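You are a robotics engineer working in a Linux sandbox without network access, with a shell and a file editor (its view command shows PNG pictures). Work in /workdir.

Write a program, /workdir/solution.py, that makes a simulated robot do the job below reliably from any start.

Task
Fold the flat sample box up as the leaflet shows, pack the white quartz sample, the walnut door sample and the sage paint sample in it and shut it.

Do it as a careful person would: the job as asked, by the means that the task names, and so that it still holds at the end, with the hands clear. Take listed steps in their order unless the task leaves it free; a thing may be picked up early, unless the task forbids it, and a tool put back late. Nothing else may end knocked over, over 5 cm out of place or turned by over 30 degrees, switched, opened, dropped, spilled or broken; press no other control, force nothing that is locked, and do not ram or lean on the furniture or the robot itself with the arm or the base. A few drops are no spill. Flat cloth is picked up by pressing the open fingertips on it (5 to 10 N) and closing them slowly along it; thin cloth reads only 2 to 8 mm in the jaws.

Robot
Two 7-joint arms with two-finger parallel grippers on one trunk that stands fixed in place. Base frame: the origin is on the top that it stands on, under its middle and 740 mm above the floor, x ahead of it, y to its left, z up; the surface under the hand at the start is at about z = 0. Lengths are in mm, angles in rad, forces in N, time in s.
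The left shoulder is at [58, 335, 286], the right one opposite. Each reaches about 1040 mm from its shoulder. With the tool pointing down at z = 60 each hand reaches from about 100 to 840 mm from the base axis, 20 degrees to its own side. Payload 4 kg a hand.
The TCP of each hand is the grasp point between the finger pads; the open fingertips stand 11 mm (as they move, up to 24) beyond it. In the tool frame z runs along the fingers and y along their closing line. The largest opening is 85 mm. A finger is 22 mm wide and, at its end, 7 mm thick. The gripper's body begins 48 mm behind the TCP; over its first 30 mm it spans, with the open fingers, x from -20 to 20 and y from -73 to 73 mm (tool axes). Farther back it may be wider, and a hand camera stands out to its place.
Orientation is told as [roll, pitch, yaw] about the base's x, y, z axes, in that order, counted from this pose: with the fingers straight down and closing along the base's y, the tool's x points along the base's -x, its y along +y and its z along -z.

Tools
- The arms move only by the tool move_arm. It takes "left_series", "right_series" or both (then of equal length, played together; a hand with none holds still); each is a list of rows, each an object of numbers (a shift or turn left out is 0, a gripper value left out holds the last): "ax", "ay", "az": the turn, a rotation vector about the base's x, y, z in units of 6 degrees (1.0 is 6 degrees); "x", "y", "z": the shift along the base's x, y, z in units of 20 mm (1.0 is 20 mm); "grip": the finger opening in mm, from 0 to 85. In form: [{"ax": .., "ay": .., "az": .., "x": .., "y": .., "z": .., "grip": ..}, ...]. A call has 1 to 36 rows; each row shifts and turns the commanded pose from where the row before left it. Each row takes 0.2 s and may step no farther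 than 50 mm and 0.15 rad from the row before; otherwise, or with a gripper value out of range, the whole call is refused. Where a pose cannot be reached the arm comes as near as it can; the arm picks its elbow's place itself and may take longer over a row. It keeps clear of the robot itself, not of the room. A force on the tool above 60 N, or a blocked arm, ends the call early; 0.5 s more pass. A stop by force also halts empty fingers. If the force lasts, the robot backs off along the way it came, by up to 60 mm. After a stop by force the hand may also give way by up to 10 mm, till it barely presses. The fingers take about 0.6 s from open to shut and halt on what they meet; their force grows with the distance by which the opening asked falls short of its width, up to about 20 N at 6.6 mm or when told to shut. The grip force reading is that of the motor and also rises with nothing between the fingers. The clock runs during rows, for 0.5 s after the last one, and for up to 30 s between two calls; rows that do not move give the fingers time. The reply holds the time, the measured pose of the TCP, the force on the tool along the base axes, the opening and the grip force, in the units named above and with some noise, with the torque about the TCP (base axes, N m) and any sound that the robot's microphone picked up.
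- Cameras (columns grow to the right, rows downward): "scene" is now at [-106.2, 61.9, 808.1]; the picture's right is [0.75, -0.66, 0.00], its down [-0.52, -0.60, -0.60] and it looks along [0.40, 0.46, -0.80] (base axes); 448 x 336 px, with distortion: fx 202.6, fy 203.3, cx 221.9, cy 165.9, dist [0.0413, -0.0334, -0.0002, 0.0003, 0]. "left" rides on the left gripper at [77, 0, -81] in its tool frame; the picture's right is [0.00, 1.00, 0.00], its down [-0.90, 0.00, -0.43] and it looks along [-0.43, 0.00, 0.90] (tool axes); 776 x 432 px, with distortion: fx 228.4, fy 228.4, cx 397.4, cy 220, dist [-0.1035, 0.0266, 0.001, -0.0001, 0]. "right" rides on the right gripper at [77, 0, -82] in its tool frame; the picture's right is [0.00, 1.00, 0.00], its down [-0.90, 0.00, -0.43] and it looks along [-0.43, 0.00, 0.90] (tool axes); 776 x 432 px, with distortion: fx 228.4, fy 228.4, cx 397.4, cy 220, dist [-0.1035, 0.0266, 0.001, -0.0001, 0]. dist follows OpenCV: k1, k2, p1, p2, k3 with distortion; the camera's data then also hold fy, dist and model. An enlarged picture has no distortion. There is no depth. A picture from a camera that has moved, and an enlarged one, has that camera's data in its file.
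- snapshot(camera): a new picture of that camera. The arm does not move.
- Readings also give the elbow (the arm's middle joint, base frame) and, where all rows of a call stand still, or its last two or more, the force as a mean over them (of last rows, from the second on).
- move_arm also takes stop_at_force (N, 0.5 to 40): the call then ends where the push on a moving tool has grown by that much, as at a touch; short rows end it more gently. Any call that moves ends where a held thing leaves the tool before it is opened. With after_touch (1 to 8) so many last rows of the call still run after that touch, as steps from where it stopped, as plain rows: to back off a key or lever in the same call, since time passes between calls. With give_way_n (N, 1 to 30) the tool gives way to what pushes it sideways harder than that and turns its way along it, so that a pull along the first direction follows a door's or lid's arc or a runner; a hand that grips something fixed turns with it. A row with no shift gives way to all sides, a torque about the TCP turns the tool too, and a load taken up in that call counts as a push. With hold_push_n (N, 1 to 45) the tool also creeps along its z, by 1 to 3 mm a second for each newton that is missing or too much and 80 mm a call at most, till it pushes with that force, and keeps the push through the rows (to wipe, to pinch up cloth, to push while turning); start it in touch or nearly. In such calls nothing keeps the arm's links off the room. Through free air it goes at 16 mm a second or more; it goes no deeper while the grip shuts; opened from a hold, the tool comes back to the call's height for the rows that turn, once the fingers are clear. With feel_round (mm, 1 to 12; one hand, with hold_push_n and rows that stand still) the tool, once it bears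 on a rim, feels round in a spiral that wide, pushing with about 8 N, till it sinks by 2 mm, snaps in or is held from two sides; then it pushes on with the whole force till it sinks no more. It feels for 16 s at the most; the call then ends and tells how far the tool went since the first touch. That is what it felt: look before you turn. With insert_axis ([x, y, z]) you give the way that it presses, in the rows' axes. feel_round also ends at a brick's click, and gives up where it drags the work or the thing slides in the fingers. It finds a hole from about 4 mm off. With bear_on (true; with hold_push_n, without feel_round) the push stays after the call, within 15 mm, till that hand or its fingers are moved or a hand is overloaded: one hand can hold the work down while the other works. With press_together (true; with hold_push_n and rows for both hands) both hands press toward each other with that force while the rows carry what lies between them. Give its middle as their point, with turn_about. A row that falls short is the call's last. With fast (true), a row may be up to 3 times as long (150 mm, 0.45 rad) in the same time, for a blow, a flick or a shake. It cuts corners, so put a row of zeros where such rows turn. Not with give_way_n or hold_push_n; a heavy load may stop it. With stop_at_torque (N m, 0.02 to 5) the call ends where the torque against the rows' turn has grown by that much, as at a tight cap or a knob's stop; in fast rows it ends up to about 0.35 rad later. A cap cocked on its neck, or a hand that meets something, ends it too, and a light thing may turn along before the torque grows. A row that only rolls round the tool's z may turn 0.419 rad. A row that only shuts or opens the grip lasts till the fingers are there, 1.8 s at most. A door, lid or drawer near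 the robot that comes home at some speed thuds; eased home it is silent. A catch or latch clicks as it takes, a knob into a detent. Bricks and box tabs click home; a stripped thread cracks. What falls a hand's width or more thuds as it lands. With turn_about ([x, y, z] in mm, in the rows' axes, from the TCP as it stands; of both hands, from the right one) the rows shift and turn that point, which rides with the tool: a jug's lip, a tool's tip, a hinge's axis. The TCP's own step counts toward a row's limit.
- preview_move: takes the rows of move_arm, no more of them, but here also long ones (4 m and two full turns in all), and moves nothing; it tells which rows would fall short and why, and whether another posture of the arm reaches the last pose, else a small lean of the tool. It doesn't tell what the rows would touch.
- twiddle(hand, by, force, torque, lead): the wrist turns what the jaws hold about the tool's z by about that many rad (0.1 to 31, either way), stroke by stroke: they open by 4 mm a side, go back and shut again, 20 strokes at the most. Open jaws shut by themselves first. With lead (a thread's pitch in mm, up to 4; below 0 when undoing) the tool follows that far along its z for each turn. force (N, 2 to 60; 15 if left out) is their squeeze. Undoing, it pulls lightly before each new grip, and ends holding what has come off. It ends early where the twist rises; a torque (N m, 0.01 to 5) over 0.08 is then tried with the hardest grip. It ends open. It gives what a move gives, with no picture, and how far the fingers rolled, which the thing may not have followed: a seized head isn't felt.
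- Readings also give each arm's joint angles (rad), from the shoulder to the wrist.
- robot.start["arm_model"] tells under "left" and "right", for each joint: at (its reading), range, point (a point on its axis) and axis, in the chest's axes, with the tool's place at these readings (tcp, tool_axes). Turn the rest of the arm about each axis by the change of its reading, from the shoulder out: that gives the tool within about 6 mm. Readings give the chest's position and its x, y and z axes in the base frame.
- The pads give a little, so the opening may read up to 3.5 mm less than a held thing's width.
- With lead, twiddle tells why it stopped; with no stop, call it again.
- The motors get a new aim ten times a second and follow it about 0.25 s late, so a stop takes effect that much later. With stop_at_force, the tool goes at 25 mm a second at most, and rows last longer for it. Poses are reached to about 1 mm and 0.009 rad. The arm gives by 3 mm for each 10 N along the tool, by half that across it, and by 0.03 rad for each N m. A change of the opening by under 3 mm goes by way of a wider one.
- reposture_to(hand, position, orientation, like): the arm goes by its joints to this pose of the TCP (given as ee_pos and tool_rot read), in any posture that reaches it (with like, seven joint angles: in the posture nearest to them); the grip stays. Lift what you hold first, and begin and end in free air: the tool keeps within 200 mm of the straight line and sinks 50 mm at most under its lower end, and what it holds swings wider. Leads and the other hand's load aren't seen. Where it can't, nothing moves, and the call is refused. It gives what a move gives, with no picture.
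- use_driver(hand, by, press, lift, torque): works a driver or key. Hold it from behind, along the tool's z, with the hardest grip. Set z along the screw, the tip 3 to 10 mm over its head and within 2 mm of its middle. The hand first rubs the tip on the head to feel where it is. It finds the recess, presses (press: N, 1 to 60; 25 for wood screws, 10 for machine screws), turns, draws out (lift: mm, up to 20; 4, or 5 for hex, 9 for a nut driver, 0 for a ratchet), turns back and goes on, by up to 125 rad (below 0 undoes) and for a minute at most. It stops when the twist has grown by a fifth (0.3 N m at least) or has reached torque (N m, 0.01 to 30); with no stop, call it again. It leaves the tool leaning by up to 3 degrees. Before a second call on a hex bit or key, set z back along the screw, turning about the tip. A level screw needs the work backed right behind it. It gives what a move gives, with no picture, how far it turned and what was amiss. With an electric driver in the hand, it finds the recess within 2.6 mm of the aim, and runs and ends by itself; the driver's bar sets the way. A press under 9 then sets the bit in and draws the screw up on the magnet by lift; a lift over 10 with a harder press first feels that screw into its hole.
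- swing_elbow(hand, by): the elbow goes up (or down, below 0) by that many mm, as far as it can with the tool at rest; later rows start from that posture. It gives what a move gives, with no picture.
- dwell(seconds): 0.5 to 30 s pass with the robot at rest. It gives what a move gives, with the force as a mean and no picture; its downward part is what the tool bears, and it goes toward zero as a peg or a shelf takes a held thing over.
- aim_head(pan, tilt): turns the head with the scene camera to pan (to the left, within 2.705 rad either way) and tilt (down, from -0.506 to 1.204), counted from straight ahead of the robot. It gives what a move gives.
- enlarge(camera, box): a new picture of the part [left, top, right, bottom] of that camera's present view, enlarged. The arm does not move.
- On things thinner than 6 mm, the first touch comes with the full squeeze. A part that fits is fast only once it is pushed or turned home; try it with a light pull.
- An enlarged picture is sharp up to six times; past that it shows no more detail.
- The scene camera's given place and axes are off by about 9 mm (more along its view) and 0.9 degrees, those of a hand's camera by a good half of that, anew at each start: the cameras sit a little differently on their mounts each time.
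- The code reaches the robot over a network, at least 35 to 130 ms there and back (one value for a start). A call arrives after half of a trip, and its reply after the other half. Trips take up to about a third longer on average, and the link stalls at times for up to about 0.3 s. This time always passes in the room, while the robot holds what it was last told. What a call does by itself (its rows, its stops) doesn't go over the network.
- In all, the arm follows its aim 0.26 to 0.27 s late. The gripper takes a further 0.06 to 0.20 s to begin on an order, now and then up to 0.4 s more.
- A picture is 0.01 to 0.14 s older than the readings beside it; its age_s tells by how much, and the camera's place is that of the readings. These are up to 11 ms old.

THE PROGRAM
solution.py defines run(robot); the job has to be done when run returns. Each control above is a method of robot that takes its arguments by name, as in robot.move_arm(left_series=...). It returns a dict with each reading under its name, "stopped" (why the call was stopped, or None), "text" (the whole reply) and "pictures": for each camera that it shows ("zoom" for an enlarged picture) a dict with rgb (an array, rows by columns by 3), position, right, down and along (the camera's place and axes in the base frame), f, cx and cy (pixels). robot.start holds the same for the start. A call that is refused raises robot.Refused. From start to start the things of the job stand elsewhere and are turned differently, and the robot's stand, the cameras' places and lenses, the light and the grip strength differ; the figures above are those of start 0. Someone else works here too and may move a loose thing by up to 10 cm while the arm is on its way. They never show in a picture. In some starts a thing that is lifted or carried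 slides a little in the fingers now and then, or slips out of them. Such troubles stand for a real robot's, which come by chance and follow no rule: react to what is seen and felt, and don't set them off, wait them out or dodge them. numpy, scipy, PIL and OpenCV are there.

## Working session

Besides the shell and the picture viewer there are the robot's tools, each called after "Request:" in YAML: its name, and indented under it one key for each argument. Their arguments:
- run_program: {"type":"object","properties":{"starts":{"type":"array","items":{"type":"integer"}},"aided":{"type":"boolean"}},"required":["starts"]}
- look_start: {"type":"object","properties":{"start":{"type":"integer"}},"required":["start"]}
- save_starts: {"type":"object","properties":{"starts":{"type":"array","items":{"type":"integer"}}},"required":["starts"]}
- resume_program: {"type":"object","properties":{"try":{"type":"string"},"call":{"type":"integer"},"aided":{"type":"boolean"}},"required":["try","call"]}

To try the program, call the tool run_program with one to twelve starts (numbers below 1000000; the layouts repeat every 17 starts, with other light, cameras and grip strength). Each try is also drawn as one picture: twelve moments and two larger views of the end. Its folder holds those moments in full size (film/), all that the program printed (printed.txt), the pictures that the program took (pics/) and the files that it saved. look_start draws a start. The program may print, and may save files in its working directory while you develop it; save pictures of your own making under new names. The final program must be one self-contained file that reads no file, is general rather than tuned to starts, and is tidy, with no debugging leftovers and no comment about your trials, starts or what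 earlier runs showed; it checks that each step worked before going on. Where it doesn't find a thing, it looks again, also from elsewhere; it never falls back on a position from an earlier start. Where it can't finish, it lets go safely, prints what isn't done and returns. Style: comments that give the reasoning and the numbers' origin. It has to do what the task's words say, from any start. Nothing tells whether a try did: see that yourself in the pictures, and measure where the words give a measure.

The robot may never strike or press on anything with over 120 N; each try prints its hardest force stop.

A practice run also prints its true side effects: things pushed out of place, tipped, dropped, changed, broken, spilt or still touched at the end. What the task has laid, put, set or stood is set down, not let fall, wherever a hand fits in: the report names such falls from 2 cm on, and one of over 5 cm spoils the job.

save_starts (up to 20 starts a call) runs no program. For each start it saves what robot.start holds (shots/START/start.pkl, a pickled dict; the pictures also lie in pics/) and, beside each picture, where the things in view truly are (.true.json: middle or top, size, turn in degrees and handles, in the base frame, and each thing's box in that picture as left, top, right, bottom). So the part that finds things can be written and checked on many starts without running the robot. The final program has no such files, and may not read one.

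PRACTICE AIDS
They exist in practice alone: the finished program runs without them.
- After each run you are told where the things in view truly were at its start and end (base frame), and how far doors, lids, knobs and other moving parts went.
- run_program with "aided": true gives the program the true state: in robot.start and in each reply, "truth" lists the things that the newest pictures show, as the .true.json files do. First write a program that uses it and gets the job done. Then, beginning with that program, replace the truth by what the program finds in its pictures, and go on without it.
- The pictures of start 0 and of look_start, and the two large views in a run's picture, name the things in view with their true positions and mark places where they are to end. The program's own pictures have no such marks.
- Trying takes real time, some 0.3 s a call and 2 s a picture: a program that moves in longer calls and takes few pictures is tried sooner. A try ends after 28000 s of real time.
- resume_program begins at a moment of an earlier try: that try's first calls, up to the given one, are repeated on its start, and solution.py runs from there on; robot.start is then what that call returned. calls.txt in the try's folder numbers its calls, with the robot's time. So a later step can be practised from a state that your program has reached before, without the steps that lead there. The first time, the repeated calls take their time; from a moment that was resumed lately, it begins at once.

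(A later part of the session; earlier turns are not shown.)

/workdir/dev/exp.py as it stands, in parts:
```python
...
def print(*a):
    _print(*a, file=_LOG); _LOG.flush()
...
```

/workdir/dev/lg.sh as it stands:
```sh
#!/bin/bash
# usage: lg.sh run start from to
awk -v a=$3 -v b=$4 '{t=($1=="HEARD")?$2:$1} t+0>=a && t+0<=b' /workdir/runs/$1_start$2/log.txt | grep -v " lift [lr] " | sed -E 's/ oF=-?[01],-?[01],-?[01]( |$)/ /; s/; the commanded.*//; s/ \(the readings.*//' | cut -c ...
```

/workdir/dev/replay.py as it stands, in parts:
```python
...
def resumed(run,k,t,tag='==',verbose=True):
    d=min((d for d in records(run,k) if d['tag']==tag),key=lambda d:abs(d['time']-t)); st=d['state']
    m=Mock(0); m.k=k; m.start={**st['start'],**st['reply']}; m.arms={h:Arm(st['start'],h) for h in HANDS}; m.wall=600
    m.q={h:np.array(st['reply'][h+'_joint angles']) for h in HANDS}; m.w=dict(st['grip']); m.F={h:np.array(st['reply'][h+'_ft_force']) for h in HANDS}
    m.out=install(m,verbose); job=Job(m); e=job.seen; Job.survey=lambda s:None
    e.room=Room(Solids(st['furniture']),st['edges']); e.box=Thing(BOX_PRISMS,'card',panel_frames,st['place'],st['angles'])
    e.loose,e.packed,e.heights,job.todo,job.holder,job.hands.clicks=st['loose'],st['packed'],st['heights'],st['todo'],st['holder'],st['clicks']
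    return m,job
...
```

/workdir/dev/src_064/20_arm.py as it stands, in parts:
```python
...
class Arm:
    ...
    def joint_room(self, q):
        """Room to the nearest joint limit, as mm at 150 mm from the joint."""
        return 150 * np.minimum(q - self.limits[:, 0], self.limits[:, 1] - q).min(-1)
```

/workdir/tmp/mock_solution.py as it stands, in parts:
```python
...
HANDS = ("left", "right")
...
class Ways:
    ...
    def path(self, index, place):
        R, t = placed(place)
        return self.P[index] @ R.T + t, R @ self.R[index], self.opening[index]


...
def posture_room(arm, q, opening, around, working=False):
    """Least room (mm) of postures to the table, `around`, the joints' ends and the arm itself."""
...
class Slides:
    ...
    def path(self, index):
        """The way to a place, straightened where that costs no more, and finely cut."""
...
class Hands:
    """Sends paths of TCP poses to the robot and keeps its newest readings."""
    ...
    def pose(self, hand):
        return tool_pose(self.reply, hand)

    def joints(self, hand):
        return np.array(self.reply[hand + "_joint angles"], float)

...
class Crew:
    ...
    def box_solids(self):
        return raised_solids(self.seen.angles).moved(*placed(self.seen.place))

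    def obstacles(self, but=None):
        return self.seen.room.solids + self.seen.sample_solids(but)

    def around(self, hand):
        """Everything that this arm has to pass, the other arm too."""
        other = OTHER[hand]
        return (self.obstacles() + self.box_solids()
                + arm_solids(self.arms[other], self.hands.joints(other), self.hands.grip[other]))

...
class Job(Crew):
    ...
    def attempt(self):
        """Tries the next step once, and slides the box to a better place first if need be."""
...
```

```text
truly, at the start (base frame, mm): flat sample box middle [162.0, -113.0, 2.0], turned -174.0 degrees; white quartz sample middle [264.0, 207.0, 10.0], turned -141.0 degrees; flat sample box inside top [162.0, -115.0, 3.0], turned -174.0 degrees; walnut door sample middle [393.0, -60.0, 10.0], turned 54.0 degrees; sage paint sample middle [452.0, 87.0, 10.0], turned -3.0 degrees; sample box leaflet middle [462.0, -364.0, 133.0], turned -105.0 degrees; flat sample box left back ear middle [291.0, -222.0, 2.0], turned to 0.0 degrees (shut 90.0, open 0.0); flat sample box left lid wing middle [294.0, -343.0, 2.0], turned to 0.0 degrees (shut 90.0, open 0.0); flat sample box left front ear middle [266.0, 21.0, 2.0], turned to -0.0 degrees (shut 90.0, open 0.0); flat sample box left side middle [279.0, -101.0, 2.0], turned to 0.0 degrees (shut 90.0, open 0.0); flat sample box lid middle [187.0, -351.0, 2.0], turned to 0.0 degrees (shut 90.0, open 0.0); flat sample box back wall middle [175.0, -235.0, 2.0], turned to -0.0 degrees (shut 90.0, open 0.0); flat sample box lid flap middle [199.0, -463.0, 2.0], turned to 0.0 degrees (shut 90.0, open 0.0); flat sample box inner wall middle [143.0, 66.0, 2.0], turned to 0.0 degrees (shut 90.0, open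 0.0)
truly, at the end (base frame, mm): flat sample box inside top [446.0, 226.0, 3.0], turned 141.0 degrees; flat sample box lid middle [443.0, 222.0, 51.0], turned to 93.6 degrees (shut 90.0, open 0.0); flat sample box right lid wing middle [380.0, 276.0, 31.0], turned to 99.7 degrees (shut 90.0, open 0.0); flat sample box right side middle [376.0, 285.0, 27.0], turned to 90.0 degrees (shut 90.0, open 0.0); flat sample box back wall middle [386.0, 151.0, 27.0], turned to 87.7 degrees (shut 90.0, open 0.0); flat sample box wall top middle [506.0, 300.0, 52.0], turned to 92.4 degrees (shut 90.0, open 0.0); flat sample box left lid wing middle [510.0, 172.0, 31.0], turned to 99.5 degrees (shut 90.0, open 0.0); flat sample box lid flap middle [501.0, 294.0, 27.0], turned to 86.2 degrees (shut 90.0, open 0.0); flat sample box inner wall middle [504.0, 297.0, 27.0], turned to 86.8 degrees (shut 90.0, open 0.0); flat sample box left side middle [519.0, 170.0, 27.0], turned to 90.0 degrees (shut 90.0, open 0.0); flat sample box front wall middle [508.0, 303.0, 27.0], turned to 89.5 degrees (shut 90.0, open 0.0); sample box leaflet middle [462.0, -364.0, 133.0], turned -105.0 degrees
truly, parts that move: flat sample box left back ear turns from 90 (shut) to 0 (open) degrees: 0 at the start, -77.5 to 160.1 on the way, 89.8 at the end; flat sample box left lid wing turns from 90 (shut) to 0 (open) degrees: 0 at the start, 0 to 172 on the way, 99.5 at the end; flat sample box left front ear turns from 90 (shut) to 0 (open) degrees: -0 at the start, -77.5 to 152.3 on the way, 89.6 at the end; flat sample box left side turns from 90 (shut) to 0 (open) degrees: 0 at the start, 0 to 160.7 on the way, 90 at the end; flat sample box lid turns from 90 (shut) to 0 (open) degrees: 0 at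 the start, -3.7 to 93.6 on the way, 93.6 at the end; flat sample box back wall turns from 90 (shut) to 0 (open) degrees: -0 at the start, -0.3 to 90.5 on the way, 87.7 at the end; flat sample box lid flap turns from 90 (shut) to 0 (open) degrees: 0 at the start, 0 to 133.6 on the way, 86.2 at the end; flat sample box inner wall turns from 90 (shut) to 0 (open) degrees: 0 at the start, 0 to 108.7 on the way, 86.8 at the end
The box is folded, packed and shut.

start 74: the program ran to its end; ended at 1311 s after 694 calls; force stops 0; side effects: none; picture: runs/067_start74/film.png
truly, at the start (base frame, mm): flat sample box middle [195.0, 233.0, 2.0], turned 133.0 degrees; white quartz sample middle [433.0, 568.0, 10.0], turned -107.0 degrees; flat sample box inside top [194.0, 232.0, 3.0], turned 133.0 degrees; walnut door sample middle [545.0, 510.0, 10.0], turned -173.0 degrees; sage paint sample middle [477.0, 319.0, 10.0], turned 21.0 degrees; sample box leaflet middle [344.0, -49.0, 133.0], turned -137.0 degrees; flat sample box left side middle [275.0, 148.0, 2.0], turned to 0.0 degrees (shut 90.0, open 0.0); flat sample box left back ear middle [187.0, 65.0, 2.0], turned to 0.0 degrees (shut 90.0, open 0.0); flat sample box left front ear middle [364.0, 232.0, 2.0], turned to -0.0 degrees (shut 90.0, open 0.0); flat sample box inner wall middle [325.0, 357.0, 2.0], turned to 0.0 degrees (shut 90.0, open 0.0); flat sample box wall top middle [305.0, 337.0, 2.0], turned to -0.0 degrees (shut 90.0, open 0.0); flat sample box front wall middle [284.0, 317.0, 2.0], turned to -0.0 degrees (shut 90.0, open 0.0); flat sample box right front ear middle [204.0, 403.0, 2.0], turned to -0.0 degrees (shut 90.0, open 0.0); flat sample box left lid wing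 middle [92.0, -11.0, 2.0], turned to 0.0 degrees (shut 90.0, open 0.0); flat sample box back wall middle [106.0, 149.0, 2.0], turned to -0.0 degrees (shut 90.0, open 0.0); flat sample box lid middle [21.0, 69.0, 2.0], turned to 0.0 degrees (shut 90.0, open 0.0)
truly, at the end (base frame, mm): flat sample box inside top [359.0, 247.0, 3.0], turned -72.0 degrees; flat sample box lid middle [365.0, 249.0, 53.0], turned to 92.1 degrees (shut 90.0, open 0.0); flat sample box right lid wing middle [387.0, 168.0, 33.0], turned to 99.7 degrees (shut 90.0, open 0.0); flat sample box right side middle [386.0, 160.0, 27.0], turned to 89.9 degrees (shut 90.0, open 0.0); flat sample box back wall middle [451.0, 277.0, 27.0], turned to 87.6 degrees (shut 90.0, open 0.0); flat sample box wall top middle [269.0, 218.0, 53.0], turned to 90.0 degrees (shut 90.0, open 0.0); flat sample box left lid wing middle [336.0, 328.0, 33.0], turned to 99.7 degrees (shut 90.0, open 0.0); flat sample box lid flap middle [277.0, 221.0, 32.0], turned to 87.5 degrees (shut 90.0, open 0.0); flat sample box inner wall middle [272.0, 220.0, 27.0], turned to 89.2 degrees (shut 90.0, open 0.0); flat sample box left side middle [330.0, 334.0, 27.0], turned to 89.9 degrees (shut 90.0, open 0.0); flat sample box front wall middle [266.0, 217.0, 27.0], turned to 89.4 degrees (shut 90.0, open 0.0); sample box leaflet middle [344.0, -49.0, 133.0], turned -137.0 degrees
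truly, parts that move: flat sample box left side turns from 90 (shut) to 0 (open) degrees: 0 at the start, 0 to 160.6 on the way, 89.9 at the end; flat sample box left back ear turns from 90 (shut) to 0 (open) degrees: 0 at the start, -77.1 to 155.4 on the way, 89.7 at the end; flat sample box left front ear turns from 90 (shut) to 0 (open) degrees: -0 at the start, -77.2 to 151.7 on the way, 89.6 at the end; flat sample box inner wall turns from 90 (shut) to 0 (open) degrees: 0 at the start, 0 to 109.1 on the way, 89.2 at the end; flat sample box wall top turns from 90 (shut) to 0 (open) degrees: -0 at the start, -0 to 98.1 on the way, 90 at the end; flat sample box front wall turns from 90 (shut) to 0 (open) degrees: -0 at the start, -0 to 90.5 on the way, 89.4 at the end; flat sample box right front ear turns from 90 (shut) to 0 (open) degrees: -0 at the start, -77.7 to 155.7 on the way, 89.6 at the end; flat sample box left lid wing turns from 90 (shut) to 0 (open) degrees: 0 at the start, 0 to 172 on the way, 99.7 at the end
The box is folded, packed and shut.

start 86: the program ran to its end; ended at 1445 s after 771 calls; force stops 0; side effects: none; picture: runs/067_start86/film.png
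truly, at the start (base frame, mm): flat sample box middle [121.0, -169.0, 2.0], turned 176.0 degrees; white quartz sample middle [94.0, 168.0, 10.0], turned -63.0 degrees; flat sample box inside top [121.0, -170.0, 3.0], turned 176.0 degrees; walnut door sample middle [3.0, 200.0, 10.0], turned 96.0 degrees; sage paint sample middle [273.0, 34.0, 10.0], turned 117.0 degrees; sample box leaflet middle [359.0, -283.0, 133.0], turned -92.0 degrees; flat sample box left side middle [238.0, -177.0, 2.0], turned to 0.0 degrees (shut 90.0, open 0.0); flat sample box left front ear middle [246.0, -55.0, 2.0], turned to -0.0 degrees (shut 90.0, open 0.0); flat sample box left back ear middle [230.0, -298.0, 2.0], turned to 0.0 degrees (shut 90.0, open 0.0)
truly, at the end (base frame, mm): flat sample box inside top [306.0, 272.0, 3.0], turned 169.0 degrees; flat sample box lid middle [305.0, 267.0, 51.0], turned to 93.3 degrees (shut 90.0, open 0.0); flat sample box left lid wing middle [388.0, 254.0, 31.0], turned to 99.8 degrees (shut 90.0, open 0.0); flat sample box left side middle [396.0, 256.0, 27.0], turned to 90.1 degrees (shut 90.0, open 0.0); flat sample box back wall middle [288.0, 178.0, 27.0], turned to 87.6 degrees (shut 90.0, open 0.0); flat sample box wall top middle [324.0, 366.0, 52.0], turned to 92.4 degrees (shut 90.0, open 0.0); flat sample box lid flap middle [323.0, 357.0, 29.0], turned to 86.5 degrees (shut 90.0, open 0.0); flat sample box right lid wing middle [224.0, 286.0, 31.0], turned to 99.6 degrees (shut 90.0, open 0.0); flat sample box inner wall middle [324.0, 362.0, 27.0], turned to 86.8 degrees (shut 90.0, open 0.0); flat sample box front wall middle [325.0, 369.0, 27.0], turned to 89.5 degrees (shut 90.0, open 0.0); flat sample box right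 side middle [217.0, 291.0, 27.0], turned to 89.8 degrees (shut 90.0, open 0.0); sample box leaflet middle [359.0, -283.0, 133.0], turned -92.0 degrees
truly, parts that move: flat sample box left side turns from 90 (shut) to 0 (open) degrees: 0 at the start, 0 to 161 on the way, 90.1 at the end; flat sample box left front ear turns from 90 (shut) to 0 (open) degrees: -0 at the start, -78.5 to 151 on the way, 89.6 at the end; flat sample box left back ear turns from 90 (shut) to 0 (open) degrees: 0 at the start, -78.5 to 155.2 on the way, 89.6 at the end; flat sample box front wall turns from 90 (shut) to 0 (open) degrees: -0 at the start, -0 to 90.5 on the way, 89.5 at the end; flat sample box wall top turns from 90 (shut) to 0 (open) degrees: -0 at the start, -0 to 97.9 on the way, 92.4 at the end; flat sample box inner wall turns from 90 (shut) to 0 (open) degrees: 0 at the start, 0 to 109.4 on the way, 86.8 at the end; flat sample box back wall turns from 90 (shut) to 0 (open) degrees: -0 at the start, -0.4 to 90.5 on the way, 87.6 at the end; flat sample box left lid wing turns from 90 (shut) to 0 (open) degrees: 0 at the start, 0 to 172 on the way, 99.8 at the end
The box is folded, packed and shut.
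```

```bash
cd /workdir; for k in 69 70 62 63 64 65 66 67 68 71 74 86; do echo "--- $k"; grep -E 'TROUBLE|falls short|contradicted|HEARD|missing|lost|END|drag|\^' runs/067_start$k/log.txt | grep -vE 'heard: .*click|left the tool' | cut -c1-170; done
```

```text
--- 69
  130 drag [ 121.9 -167.5   85.8] [  61.9 -127.5   85.8]
  185 dragged l tip=35,67,3 e=0,0,0 F=-1,-4,11 w=0 oF=0,0,0 rfe=0 box=65,-138,88t0
      HEARD 1234 heard: thud
 1253 missing walnut door sample True 
 1253 TROUBLE there is no other place for the walnut door sample 
 1253 TROUBLE there is no other place for the walnut door sample 
 1253 TROUBLE there is no other place for the walnut door sample 
 1253 TROUBLE there is no other place for the walnut door sample 
 1253 TROUBLE there is no other place for the walnut door sample 
END 1252.7 
--- 70
   99 drag [281.9 277.9  30.1] [261.9 277.9  30.1]
  156 dragged r tip=-21,15,3 e=0,0,0 F=3,-2,9 w=0 oF=1,0,0 box=258,281,31t0
END 1089.9 
--- 62
   90 drag [286.9 341.5  49.5] [266.9 361.5  49.5]
  128 dragged r tip=7,44,5 e=0,0,0 F=1,-4,8 w=0 oF=0,1,0 rfe=0 box=261,370,51t0
  188 TROUBLE its edge slips off the fingertips ls=33
  949 TROUBLE its edge slips off the fingertips rlw=38
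 1178 TROUBLE no hand can take it to the box 
END 1309.4 
--- 63
  860 TROUBLE its edge slips off the fingertips llw=38
END 1269.9 
--- 64
 1116 TROUBLE the walnut door sample has been moved 
 1118 TROUBLE there is no other place for the walnut door sample WA=780,228,-141z10
 1139 TROUBLE there is no other place for the walnut door sample 
 1155 TROUBLE there is no other place for the walnut door sample 
 1170 TROUBLE there is no other place for the walnut door sample 
 1188 TROUBLE there is no other place for the walnut door sample 
 1204 TROUBLE there is no other place for the walnut door sample 
END 1205.2 
--- 65
  518 missing sage paint sample True 
 1012 TROUBLE the white quartz sample has been moved 
END 1172.6 
--- 66
  532 TROUBLE the right hand was stopped: out of reach box=260,378,-82t0
  543 TROUBLE the right arm finds no route 
  765 TROUBLE the left arm finds no place to wait in box=293,401,-112t0
  765 TROUBLE the left arm finds no place to wait in 
  765 TROUBLE the left arm finds no place to wait in 
  765 TROUBLE the left arm finds no place to wait in 
  765 TROUBLE the left arm finds no place to wait in 
  765 TROUBLE the left arm finds no place to wait in 
 1363 falls short
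 1409 falls short
END 1436.8 
--- 67
  202 TROUBLE the sage paint sample has been moved 
  321 TROUBLE the sage paint sample has been moved 
 1097 TROUBLE no hand can take it to the box 
END 1242.7 
--- 68
  468 TROUBLE the arms cannot get at it 
  850 TROUBLE its edge slips off the fingertips llw=34
 1102 TROUBLE the white quartz sample has been moved 
 1106 TROUBLE the white quartz sample has been moved 
END 1360.9 
--- 71
  315 missing sage paint sample True 
  356 missing walnut door sample True 
 1442 falls short
END 1480.9 
--- 74
  368 TROUBLE the left hand was stopped: stopped in row 15 (left hand): the force on the tool changed by as much as was asked; the commanded pose now lies on the row's li
END 1306.8 
--- 86
  150 drag [ 120.7 -167.4   85.9] [  60.7 -127.4   85.9]
  208 dragged l tip=38,66,3 e=0,0,0 F=-2,-5,10 w=0 oF=0,-1,0 rfe=0 box=64,-136,88t0
  748 TROUBLE the jaws did not shut on the sage paint sample 
  759 missing sage paint sample True 
 1276 TROUBLE no hand reaches into the box 
END 1441.3 
```

```bash
cd /workdir; for k in 69 64; do echo "--- $k"; sed -n '/== pack white/,$p' runs/067_start$k/log.txt | grep -v ' trouble ' | cut -c1-190; done
```

```text
--- 69
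 1162 == pack white quartz sample call 610 cpu 64
 1162 score 81.1
 1185 sample True [ 0.   1.4 -0.1] lid=-0
 1186 sample False [-0.   0.5 -0. ] 
 1190 grasped r tip=-169,-275,5 e=-1,0,0 F=0,-1,1 w=48 oF=1,0,0 
 1197 in hand [0. 0. 0.]
 1201 down r tip=-56,0,15 e=0,0,0 F=0,0,-2 w=48 oF=0,-1,0 WH=274,243,-25z14
 1204 laid [-1.6 -1.4  0. ] False WH=274,243,-25z13
 1204 == pack walnut door sample call 636 cpu 66
 1204 score 74.1
 1223 sample True [-1.   0.3  0.2] 
 1224 sample False [-0.  -0.7 -0.3] 
 1228 grasped r tip=-222,252,5 e=0,1,0 F=-1,0,0 w=48 oF=0,0,0 
      HEARD 1234 heard: thud
      HEARD 1234 stopped in row 25 (right hand): the held thing left the tool; the commanded pose is now the measured one
 1234 TROUBLE the right hand was stopped: stopped in row 25 (right hand): the held thing left the tool; the commanded pose is now the measured one WA=99,173,86z10
 1253 missing walnut door sample True 
 1253 score 79.6
 1253 TROUBLE there is no other place for the walnut door sample 
 1253 score 79.6
 1253 slide [297.3 294.5  64.9] [357.3 254.5  64.9] 6 1
 1253 TROUBLE there is no other place for the walnut door sample 
 1253 score 79.6
 1253 slide [297.3 294.5  64.9] [357.3 254.5  64.9] 6 1
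 1253 TROUBLE there is no other place for the walnut door sample 
 1253 score 79.6
 1253 slide [297.3 294.5  64.9] [357.3 254.5  64.9] 6 1
 1253 TROUBLE there is no other place for the walnut door sample 
 1253 score 79.6
 1253 slide [297.3 294.5  64.9] [357.3 254.5  64.9] 6 1
 1253 TROUBLE there is no other place for the walnut door sample 
END 1252.7 
--- 64
 1063 == pack white quartz sample call 552 cpu 72
 1063 score 77.1
 1080 sample True [ 2.2 -1.5  0. ] bw=35 lid=-1 box=332,374,-59t0
 1082 sample False [-0.2 -0.   0.1] 
 1086 grasped l tip=18,417,9 e=-1,-1,1 F=0,0,0 w=48 oF=0,0,0 WH=698,574,-25z10
 1096 in hand [0.6 0.4 0.2]
 1101 down l tip=-56,-1,12 e=0,0,0 F=0,0,-2 w=48 oF=1,0,-1 WH=303,421,-150z13
 1103 laid [-1.3 -1.1 -1. ] False WH=304,421,-150z13
 1103 == pack walnut door sample call 576 cpu 73
 1103 score 74.7
 1115 sample True [1.9 1.3 0. ] 
 1116 sample False [ 36.7 -35.9  -0.1] WA=767,241,-141z10
 1116 TROUBLE the walnut door sample has been moved 
 1118 score 74.7
 1118 TROUBLE there is no other place for the walnut door sample WA=780,228,-141z10
 1118 score 74.7
 1118 slide [332.2 373.8 -59.4] [332.2 433.8 -59.4] 6 1
 1127 look 1 err [ 0.6 -0.1 -0.8]  
 1134 gripped l tip=0,90,25 e=0,0,0 F=0,0,-1 w=3 oF=1,0,0 box=330,374,-60t0 WH=302,422,-150z13
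 1136 slid l tip=-54,120,26 e=-1,0,1 F=0,0,-1 w=3 oF=0,1,0 box=330,436,-59t0 WH=301,483,-150z14
 1139 look 1 err [ 0.8  0.2 -0.8]  WH=301,483,-150z13
 1139 TROUBLE there is no other place for the walnut door sample 
 1141 score 79.7
 1141 slide [330.6 435.4 -59.8] [390.6 455.4 -59.8] 6 1
 1144 look 1 err [ 1.2 -0.2 -0.9]  
 1151 gripped l tip=0,90,27 e=0,-1,2 F=0,0,1 w=3 oF=0,0,0 bw=34 box=328,436,-60t0 WH=300,483,-151z13
 1152 slid l tip=14,151,27 e=2,-2,2 F=0,-1,3 w=3 oF=0,-1,0 rs=89 box=388,453,-59t0 WH=359,500,-150z13
 1155 look 1 err [ 1.1 -0.3 -0.9]  rs=90 WH=360,500,-150z13
 1155 TROUBLE there is no other place for the walnut door sample 
 1156 score 79.8
 1156 slide [388.3 451.9 -59.9] [448.3 451.9 -59.9] 6 1
 1160 look 1 err [ 1.  -0.2 -0.9]  
 1166 gripped l tip=-1,90,25 e=-1,-1,1 F=0,-1,0 w=3 oF=0,1,1 box=386,452,-60t0 WH=358,499,-150z13
 1168 slid l tip=29,144,26 e=-1,0,1 F=-1,-1,0 w=3 oF=1,-1,0 box=447,454,-60t0 WH=419,501,-150z13
 1170 look 1 err [ 1.4 -0.4 -0.1]  box=448,454,-60t0 WH=420,501,-150z13
 1170 TROUBLE there is no other place for the walnut door sample 
 1172 score 80.0
 1172 slide [448.4 452.6 -60.1] [448.4 512.6 -60.1] 6 1
 1176 look 1 err [ 1.5 -0.6 -0.2]  
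 1182 gripped l tip=1,92,23 e=1,1,-2 F=0,0,0 w=3 oF=0,0,1 WH=419,501,-151z13
 1185 slid l tip=-52,123,24 e=1,1,-1 F=0,-1,1 w=3 oF=0,0,0 box=448,515,-60t0 WH=420,563,-151z14
 1188 look 1 err [ 1.  -0.2 -0.6]  WH=420,562,-151z13
 1188 TROUBLE there is no other place for the walnut door sample 
 1190 score 80.1
 1190 slide [448.3 514.1 -60.6] [508.3 514.1 -60.6] 6 1
 1193 look 1 err [ 0.9 -0.5 -0.7]  
 1200 gripped l tip=-1,90,25 e=-1,-1,0 F=1,0,0 w=3 oF=0,0,-1 box=446,515,-61t0 WH=419,562,-151z13
 1201 slid l tip=29,143,25 e=-1,-1,0 F=-1,-1,1 w=3 oF=0,0,0 box=507,515,-61t0 WH=479,562,-151z13
 1204 look 1 err [ 1.4 -1.  -0. ]  
 1204 TROUBLE there is no other place for the walnut door sample 
END 1205.2 
```

```bash
cd /workdir; dev/lg.sh 067 66 470 600 | cut -c1-170; echo ...; dev/lg.sh 067 66 735 860| grep -v ' trouble '| cut -c1-170; echo ...; dev/lg.sh 067 66 1315 1440| grep -vE ' lid [0-9]+ '| cut -c1-170; echo 71; dev/lg.sh 067 71 1430 1490| grep -vE ' lid [0-9]+ '| cut -c1-170
```

```text
  473 look 1 err [ 0.9 -0.3 -0.4]  
  480 bear r tip=50,-46,2 e=0,0,0 F=-1,0,33 w=0 
  485 look 1 err [ 0.2 -0.9 -0.5]  
  485 way left (180, 26, 90)
  500 deepest l tip=-64,-64,23 e=0,1,1 F=0,0,0 w=0 oF=-1,-1,34 lbe=154 ls=84
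  501 look 1 err [-0.5  0.1 -0.5]  lbe=90 ls=83
  501 done l tip=-100,-57,79 e=1,-1,1 F=-1,0,0 w=0 oF=0,0,35 
  501 == stand left side call 256 cpu 34
  501 score 57.1
  532 TROUBLE the right hand was stopped: out of reach box=260,378,-82t0
  532 trouble l tip=-68,21,410 e=0,0,0 F=0,0,0 w=0 
  532 trouble r tip=-45,-94,80 e=0,0,0 F=0,0,-1 w=48 
  533 score 57.1
  543 TROUBLE the right arm finds no route 
  543 trouble l tip=-68,21,410 e=0,0,0 F=0,0,0 w=0 
  543 trouble r tip=-45,-93,80 e=-1,2,1 F=-1,0,0 w=48 
  544 score 57.1
  544 slide [261.1 381.5 -82.5] [341.1 501.5 -97.5] 12 1
  562 sample True [ 0.3 -0.1  0. ] 
  564 sample False [0.6 0.7 0.3] 
  568 grasped l tip=-357,313,4 e=1,0,-1 F=0,0,2 w=48 
  573 down l tip=-243,399,4 e=0,0,0 F=0,0,-3 w=48 WH=623,672,42z10
  576 laid [-0.5  0.   0. ] False 
  581 look 1 err [-0.1  0.  -0.4]  
  588 gripped l tip=0,91,25 e=0,0,0 F=2,0,2 w=3 box=259,378,-82t0
  591 slid l tip=-88,185,25 e=0,1,0 F=0,0,0 w=3 lbe=89 box=341,501,-97t0
  593 look 1 err [ 0.  -0.4 -0.3]  
  596 look 1 err [-0.1 -1.6 -0.2]  
  596 way left (0, 0, -1)
...
  762 look 4 err [-0.1  0.1 -0.3]  iw=100 wt=79
  762 done r tip=132,-31,167 e=0,0,0 F=0,0,1 w=85 oF=1,0,40 
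  762 == seat front wall call 405 cpu 52
  762 score 81.6
  765 TROUBLE the left arm finds no place to wait in box=293,401,-112t0
  765 score 81.6
  765 slide [ 294.1  401.1 -112.3] [234.1 421.1 -89.8] 8 1
  765 TROUBLE the left arm finds no place to wait in 
  765 score 81.6
  765 slide [ 294.1  401.1 -112.3] [314.1 381.1 -89.8] 7 1
  765 TROUBLE the left arm finds no place to wait in 
  765 score 81.6
  765 slide [ 294.1  401.1 -112.3] [334.1 381.1 -89.8] 8 1
  765 TROUBLE the left arm finds no place to wait in 
  765 score 81.6
  765 slide [ 294.1  401.1 -112.3] [294.1 401.1 -89.8] 7 1
  765 TROUBLE the left arm finds no place to wait in 
  765 score 81.6
  765 slide [ 294.1  401.1 -112.3] [274.1 401.1 -89.8] 7 1
  765 TROUBLE the left arm finds no place to wait in 
  765 score 81.6
  765 slide [ 294.1  401.1 -112.3] [ 354.1  381.1 -112.3] 6 1
  805 sample True [-1.6 -1.6  0. ] 
  807 sample False [2.1 1.9 0. ] 
  811 grasped l tip=-379,203,6 e=0,0,1 F=1,-1,2 w=48 WH=622,672,42z10
  816 down l tip=-457,62,6 e=0,0,0 F=0,-1,-3 w=48 WH=522,798,42z10
  819 laid [-0.3  1.4 -0.3] False 
  827 look 1 err [ 0.2 -0.3 -0.4]  
  834 gripped r tip=93,0,26 e=0,0,1 F=0,0,0 w=10 wt=80
  836 slid r tip=88,64,26 e=0,-1,1 F=0,1,-2 w=10 box=354,382,-112t0
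  839 look 1 err [-0.6 -0.4 -0.5]  iw=99 box=354,381,-112t0
  845 look 1 err [-1.2 -0.6 -0.4]  
  845 way right (0, 0, -1)
      HEARD 848 heard: click, click
  852 seated r tip=92,0,53 e=0,0,0 F=0,1,29 w=0 iw=89 wt=90
  853 look 1 err [-1.9 -0.5 -0.4]  fw=89 lid=0 box=350,374,-112t0
  853 done r tip=93,0,61 e=0,0,0 F=0,-1,-1 w=0 
  853 == crease lid flap call 446 cpu 178
  853 score -inf
  853 slide [ 350.3  376.  -112.4] [ 190.3  136.  -112.4] 22 1
  859 look 1 err [ 0.2  1.2 -0.5]  
...
 1315 look 1 err [-1.2 -1.1  0.3]  
 1315 way left (35, 0, -1)
      HEARD 1331 stopped in row 4 (left hand): the held thing left the tool
 1332 squeezed 65 l tip=51,35,86 e=0,0,0 F=0,0,1 w=66 lid=69 flap=103 WH=207,170,157z13
 1334 lowered l tip=56,36,67 e=0,1,0 F=0,1,2 w=66 lid=79 flap=97 WH=208,170,157z13
 1337 pressed l tip=66,34,54 e=-1,-1,-1 F=1,0,1 w=65 lid=92 flap=89
 1348 home l tip=102,35,53 e=0,0,-1 F=-1,-1,0 w=65 
 1363 look 1 err [0.2 0.3 0.2] lid-6 flap-11 
 1363 done l tip=-37,48,173 e=0,0,0 F=0,-1,0 w=85 
 1363 falls short
 1363 score 79.6
 1376 look 1 err [-0.5  2.1  0.2] lid-4 flap-15 rs+4 
 1376 way left (0, 0, -1)
 1380 squeezed 65 l tip=50,1,86 e=0,1,0 F=0,0,0 w=65 
 1382 lowered l tip=56,0,67 e=0,0,0 F=1,0,0 w=65 
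 1384 pressed l tip=67,1,55 e=0,1,0 F=0,0,0 w=65 
 1394 home l tip=102,0,54 e=0,0,0 F=-1,0,0 w=65 
 1409 look 1 err [-0.6  1.4  0.1] lid-7 flap-15 
 1409 done l tip=-35,51,173 e=0,0,0 F=0,-1,0 w=85 
 1409 falls short
 1409 score 79.6
 1412 look 1 err [-1.2  0.4 -0. ] lid-4 flap-16 
 1412 way left (0, 12, 1)
 1416 squeezed 65 l tip=50,1,88 e=-1,1,1 F=0,0,0 w=65 
 1419 lowered l tip=56,1,68 e=0,1,0 F=0,0,1 w=65 flap=88
 1422 pressed l tip=67,1,56 e=0,1,0 F=1,0,0 w=65 bw=89 lid=93 flap=87
 1432 home l tip=102,1,56 e=0,1,0 F=0,-1,0 w=65 bw=88 lid=94 flap=86
 1437 look 1 err [-1.9 -0.   0.2] lid-4 flap-14 rbe=90
 1437 done l tip=-35,51,173 e=0,0,0 F=0,0,0 w=85 
71
 1437 home l tip=102,0,54 e=0,0,0 F=0,-1,1 w=65 lid=92
 1442 look 1 err [-0.5  0.9  0.1] lid-5 flap-11 iw+4 wt-8 bw=88 lbe=91 lid=91 flap=88
 1442 done l tip=-51,50,173 e=0,0,0 F=-1,0,1 w=85 
 1442 falls short
 1442 score 80.2
 1451 look 1 err [-1.9 -0.7  0.1] flap-11 iw+4 wt-9 
 1451 way left (35, 0, -1)
 1455 squeezed 65 l tip=51,35,86 e=1,0,0 F=0,-1,0 w=65 
 1457 lowered l tip=56,35,66 e=0,0,0 F=0,0,0 w=65 
 1459 pressed l tip=67,35,56 e=0,0,1 F=0,-1,-1 w=65 lid=93 flap=87
 1469 home l tip=102,35,54 e=0,0,0 F=0,0,1 w=65 lid=94 flap=86
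 1479 look 1 err [-3.2  0.   0. ] lid-6 flap-9 iw+4 wt-9 lbe=90
 1479 done l tip=-50,50,172 e=0,0,0 F=0,-1,0 w=85 
```

```bash
cd /workdir; cat > /tmp/d.py <<'EOF'
import sys; sys.path.insert(0,'/workdir/dev')
from replay import *
m,job=resumed('067',66,765,'TROUBLE'); e=job.seen; h=job.hands
print(job.holder,{x:(h.pose(x)[0],h.joints(x).round(2)) for x in HANDS})
for x in HANDS: print(x,posture_room(job.arms[x],h.joints(x),h.grip[x],job.around(x)),posture_room(job.arms[x],h.joints(x),h.grip[x],job.obstacles()+job.box_solids()))
it=Hands.travel
def travel(self,hand,goal,*a,**k):
    t=time.time(); r=it(self,hand,goal,*a,**k); print('travel',hand,goal.round(1),r,round(time.time()-t,1)); return r
Hands.travel=travel
try: job.attempt()
except Trouble as t: print(t)
m,job=resumed('067',66,532,'TROUBLE'); e=job.seen; h=job.hands
print(job.holder,{x:(h.pose(x)[0],h.joints(x).round(2),job.arms[x].joint_room(h.joints(x))) for x in HANDS})
EOF
dev/py /tmp/d.py; awk '$0 ~ / 5(0[0-9]|1[0-9]|2[0-9]|3[0-9]|4[0-4])\.[0-9] s/' runs/067_start66/calls.txt | cut -c1-200 | head -30; head -3 runs/067_start66/calls.txt | cut -c1-200; cat dev/src/20_arm.py
```

```text
None {'left': (array([291.5, 411.4, 105.5]), array([-0.8,  0.4,  0. ,  2.3, -0.5,  0.8, -0.5])), 'right': (array([212.7, 289.6, 177.5]), array([ 1.4,  0.8, -0. ,  1.2,  0.2,  1.1, -1. ]))}
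left 24.383468627929688 24.768417358398438
right 24.383468627929688 25.542953491210938
score 81.58352661132812
travel left [-0.8 -0.4  0.   1.8  0.   1.5 -0.4] False 1.2
travel left [-0.5 -0.4  0.   1.8  0.   1.5 -0.4] False 1.2
travel left [-0.  -0.2  0.   1.   0.   1.8 -0.4] False 1.2
travel left [ 0.3 -0.2  0.   1.   0.   1.8 -0.4] False 1.3
travel left [-0.3 -0.2  0.   1.   0.   1.8 -0.4] False 1.2
travel left [-0.5 -0.2  0.   1.   0.   1.8 -0.4] False 1.3
travel left [ 0.5 -0.2  0.   1.   0.   1.8 -0.4] False 1.1
travel left [-0.8 -0.2  0.   1.   0.   1.8 -0.4] False 1.2
travel left [ 0.8 -0.2  0.   1.   0.   1.8 -0.4] False 1.1
travel left [ 1.  -0.2  0.   1.   0.   1.8 -0.4] False 1.1
travel left [ 1.6 -0.2  0.   1.   0.   1.8 -0.4] False 1.1
travel left [ 1.8 -0.4  0.   1.8  0.   1.5 -0.4] False 1.1
travel left [ 2.1 -0.4  0.   1.8  0.   1.5 -0.4] False 1.1
travel left [ 2.4 -0.4  0.   1.8  0.   1.5 -0.4] False 1.1
the left arm finds no place to wait in
None {'left': (array([268. , 448.7, 433.7]), array([-0.5, -0.3, -0. ,  1.8, -0. ,  1.5,  1.3]), np.float64(81.45599999999999)), 'right': (array([162.7, 409.6, 100.8]), array([ 1.4,  1.1, -0.1,  0.7,  0. ,  1.1,  0.3]), np.float64(96.3135))}
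255 501.3 s move_arm
256 501.4 s snapshot
257 503.2 s move_arm
258 504.2 s move_arm
259 506.4 s move_arm
260 508.5 s move_arm
261 510.4 s reposture_to
262 512.5 s move_arm
263 514.5 s move_arm
264 517.1 s move_arm
265 519.7 s move_arm
266 520.8 s move_arm
267 524.5 s move_arm
268 527.0 s move_arm
269 529.2 s move_arm
270 531.7 s move_arm
271 532.7 s move_arm
272 535.0 s move_arm
273 537.4 s move_arm
274 538.6 s move_arm
275 539.7 s move_arm
276 540.8 s move_arm
277 541.9 s move_arm
278 543.0 s move_arm
279 544.2 s move_arm
1 2.3 s aim_head
2 2.4 s snapshot
3 4.7 s aim_head


# --------------------------------------------------------------------------- the arms

TIP = 24.0  # the shut fingertips stand this far beyond the TCP
TIP_HALF = np.array([11.0, 7.0])  # half sizes of the shut pair of fingertips, tool x and y

# Spheres round the hand, measured in pictures of it: x, y when shut, y when open, z, radius
# (tool frame). The first FINGER_SPHERES are the fingers' ends, which are meant to touch things.
HAND_SPHERES = np.array(
    [(0, s * shut, s * wide, z, r) for shut, wide, z, r in
     [(1, 47, 14, 10), (2, 50, 0, 12), (14, 52, -20, 16), (30, 58, -40, 19), (43, 57, -59, 20),
      (24, 52, -78, 22)] for s in (-1, 1)]
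    + [(0, 0, 0, -66, 24), (0, 0, 0, -110, 40), (0, 0, 0, -150, 44), (84, 0, 0, -97, 24),
       (54, 0, 0, -100, 22), (-36, 0, 0, -104, 26), (54, 24, 24, -155, 28),
       (54, -24, -24, -155, 28), (0, 0, 0, -200, 42), (0, 0, 0, -255, 44), (0, 0, 0, -309, 52)],
    float)
FINGER_SPHERES = 4
# Spheres along the forearm (wrist to elbow) and the upper arm (elbow to shoulder).
FOREARM = np.array([0.2, 0.4, 0.6, 0.8, 1.0])
UPPER_ARM = np.array([0.17, 0.34, 0.51, 0.68])
HAND_RADII = HAND_SPHERES[:, 4]
LINK_RADII = np.array([44, 44, 46, 50, 62, 54, 52, 52, 54], float)
RADII = np.r_[HAND_RADII, LINK_RADII]

# How far the joints give (mm per N and square mm of lever), measured by pressing on a table, and
# how far the tool does (mm per N). The robot calls an arm blocked once its joints give by 27 mm.
JOINT_GIVE = np.array([1.13] * 4 + [1.43] * 3) * 1e-6
TOOL_GIVE = np.array([0.15, 0.15, 0.3])
MOST_GIVE = 23.0


def tip_reach(opening):
    """How far the fingertips stand beyond the TCP: they swing on links 57.5 mm long."""
    return np.sqrt(57.5 ** 2 - (np.asarray(opening) / 2 - 5.5) ** 2) - 33.2


def hand_spheres(P, R, opening):
    """Middles of the hand's spheres for TCP poses of any batch shape."""
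    share = np.broadcast_to(np.asarray(opening, float) / 85.0, P.shape[:-1])[..., None]
    x, shut, wide, z = HAND_SPHERES[:, :4].T
    shorter = (TIP - tip_reach(85.0 * share)) * (z > -10)
    local = np.stack([x + 0 * share, shut + (wide - shut) * share, z - shorter], -1)
    return P[..., None, :] + local @ np.swapaxes(R, -1, -2)


class Arm:
    """Kinematics of one arm, from the model that the robot reports; all of it takes batches."""

    def __init__(self, start, hand):
        model = start["arm_model"][hand]
        chest = np.array(start["chest position"], float)
        points = np.vstack([model["point"], model["tcp"]]) + chest
        axes, tool = np.array(model["axis"], float), np.array(model["tool_axes"], float).T
        for i in range(6, -1, -1):  # undo the joints: the arm then points straight up
            back = turn(axes[i], -np.degrees(model["at"][i]))
            points[i + 1:] = points[i] + (points[i + 1:] - points[i]) @ back.T
            axes[i + 1:] = axes[i + 1:] @ back.T
            tool = back @ tool
        self.foot, self.offsets, self.tool = points[0], np.diff(points, axis=0), tool
        self.signs = np.sign(axes.sum(1))  # the joints turn about z and y by turns
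        self.limits = np.array(model["range"], float)
        self.shoulder = np.array([points[0, 0], points[0, 1], points[1, 2]])
        self.upper, self.fore, self.hand = np.diff(points[[1, 3, 5, 7], 2])

    def forward(self, q):
        """Points on the joints' axes, these axes, and the TCP's position and rotation."""
        q = np.asarray(q, float) * self.signs
        X, Y, Z = (np.broadcast_to(e, q.shape[:-1] + (3,)) for e in np.eye(3))
        at, points, axes = self.foot + 0 * X, [], []
        for i in range(7):
            c, s = np.cos(q[..., i, None]), np.sin(q[..., i, None])
            points.append(at)
            axes.append((Y if i % 2 else Z) * self.signs[i])
            if i % 2:
                X, Z = c * X - s * Z, s * X + c * Z
            else:
                X, Y = c * X + s * Y, c * Y - s * X
            at = at + X * self.offsets[i, 0] + Y * self.offsets[i, 1] + Z * self.offsets[i, 2]
        return np.stack(points, -2), np.stack(axes, -2), at, np.stack([X, Y, Z], -1) @ self.tool

    def step(self, q, P, R):
        """One least-motion step toward a pose, which is how the robot picks its elbow's place."""
        points, axes, at, rot = self.forward(q)
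        J = np.concatenate([np.cross(axes, at[..., None, :] - points) / 1000, axes], -1)
        twist = 0.5 * np.cross(rot, np.broadcast_to(R, rot.shape), axis=-2).sum(-1)
        error = np.concatenate([(P - at) / 1000, twist], -1)
        gain = np.linalg.solve(np.swapaxes(J, -1, -2) @ J + 2e-5 * np.eye(6), error[..., None])
        return q + np.clip((J @ gain)[..., 0], -0.4, 0.4), np.abs(error).max(-1)

    def follow(self, q, P, R):
        """Joint angles along a finely cut tool path (batch, k, ...), and where it kept to it."""
        path, kept = [], []
        for k in range(P.shape[-2]):
            for _ in range(3):
                q, error = self.step(q, P[..., k, :], R[..., k, :, :])
            path.append(q)
            kept.append(error < 0.004)
        return np.stack(path, -2), np.stack(kept, -1)

    def elbow(self, P, R, swivel):
        """Wrist, elbow, and the room (mm) left to the limits of the elbow and wrist joints."""
        wrist = P - self.hand * R[..., 2]
        span = np.linalg.norm(wrist - self.shoulder, axis=-1, keepdims=True)
        line = (wrist - self.shoulder) / span
        along = np.minimum((self.upper ** 2 - self.fore ** 2 + span ** 2) / (2 * span), self.upper)
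        high = unit(UP - line * line[..., 2:])
        aside = np.cos(swivel) * high + np.sin(swivel) * np.cross(line, high)
        elbow = self.shoulder + along * line + np.sqrt(np.maximum(
            self.upper ** 2 - along ** 2, 0)) * aside
        bend = np.arccos(np.clip((unit(wrist - elbow) * R[..., 2]).sum(-1), -1, 1))
        span = span[..., 0]
        # The folded elbow holds the wrist 243 mm from the shoulder, the straight one 735 mm.
        room = np.minimum(np.minimum(span - 243, 722 - span), (self.limits[5, 1] - bend) * 150)
        return wrist, elbow, room

    def postures(self, P, R, swivel):
        """The two sets of joint angles (wrist flipped or not) for one pose and elbow place."""
        wrist, elbow, _ = self.elbow(P, R, swivel)
        upper, fore = unit(elbow - self.shoulder), unit(wrist - elbow)
        a1, a2 = np.arctan2(upper[1], upper[0]), np.arccos(upper[2])
        if upper[:2] @ (wrist - self.shoulder)[:2] < 0:  # the upper arm leans back
            a1, a2 = a1 + np.pi, -a2
        F = Rotation.from_euler("ZY", [a1, a2]).as_matrix()
        f = F.T @ fore
        a3, a4 = np.arctan2(f[1], f[0]), np.arccos(np.clip(f[2], -1, 1))
        M = (F @ Rotation.from_euler("ZY", [a3, a4]).as_matrix()).T @ R @ self.tool.T
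        a5, a6 = np.arctan2(M[1, 2], M[0, 2]), np.arccos(np.clip(M[2, 2], -1, 1))
        a7 = np.arctan2(M[2, 1], -M[2, 0])
        q = np.array([[a1, a2, a3, a4, a5, a6, a7], [a1, a2, a3, a4, a5 + np.pi, -a6, a7 + np.pi]])
        q = wrap(q * self.signs, 2 * np.pi)
        for _ in range(5):  # takes up the links' small sideways offsets
            q, _ = self.step(q, P, R)
        return q

    def link_spheres(self, wrist, elbow):
        wrist, elbow = wrist[..., None, :], elbow[..., None, :]
        return np.concatenate([wrist + FOREARM[:, None] * (elbow - wrist),
                               elbow + UPPER_ARM[:, None] * (self.shoulder - elbow)], -2)

    def spheres(self, q, opening):
        points, _, P, R = self.forward(q)
        links = self.link_spheres(points[..., 5, :], points[..., 3, :])
        return np.concatenate([hand_spheres(P, R, opening), links], -2)

    def give(self, q):
        """The matrices that turn a force on the TCP into its shift: of the joints, and in all."""
        points, axes, at, rot = self.forward(q)
        J = np.cross(axes, at - points)
        joints = J.T @ (JOINT_GIVE[:, None] * J)
        return joints, joints + rot @ np.diag(TOOL_GIVE) @ rot.T

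    def bearable(self, P):
        """Roughly the most that the arm can press down with there: the shoulder and elbow give."""
        levers = ((P - self.shoulder)[..., :2] ** 2).sum(-1) + 350 ** 2
        return MOST_GIVE / (JOINT_GIVE[0] * levers)

    def joint_room(self, q):
        """Room to the nearest joint limit, as mm at 150 mm from the joint."""
        return 150 * np.minimum(q - self.limits[:, 0], self.limits[:, 1] - q).min(-1)
```

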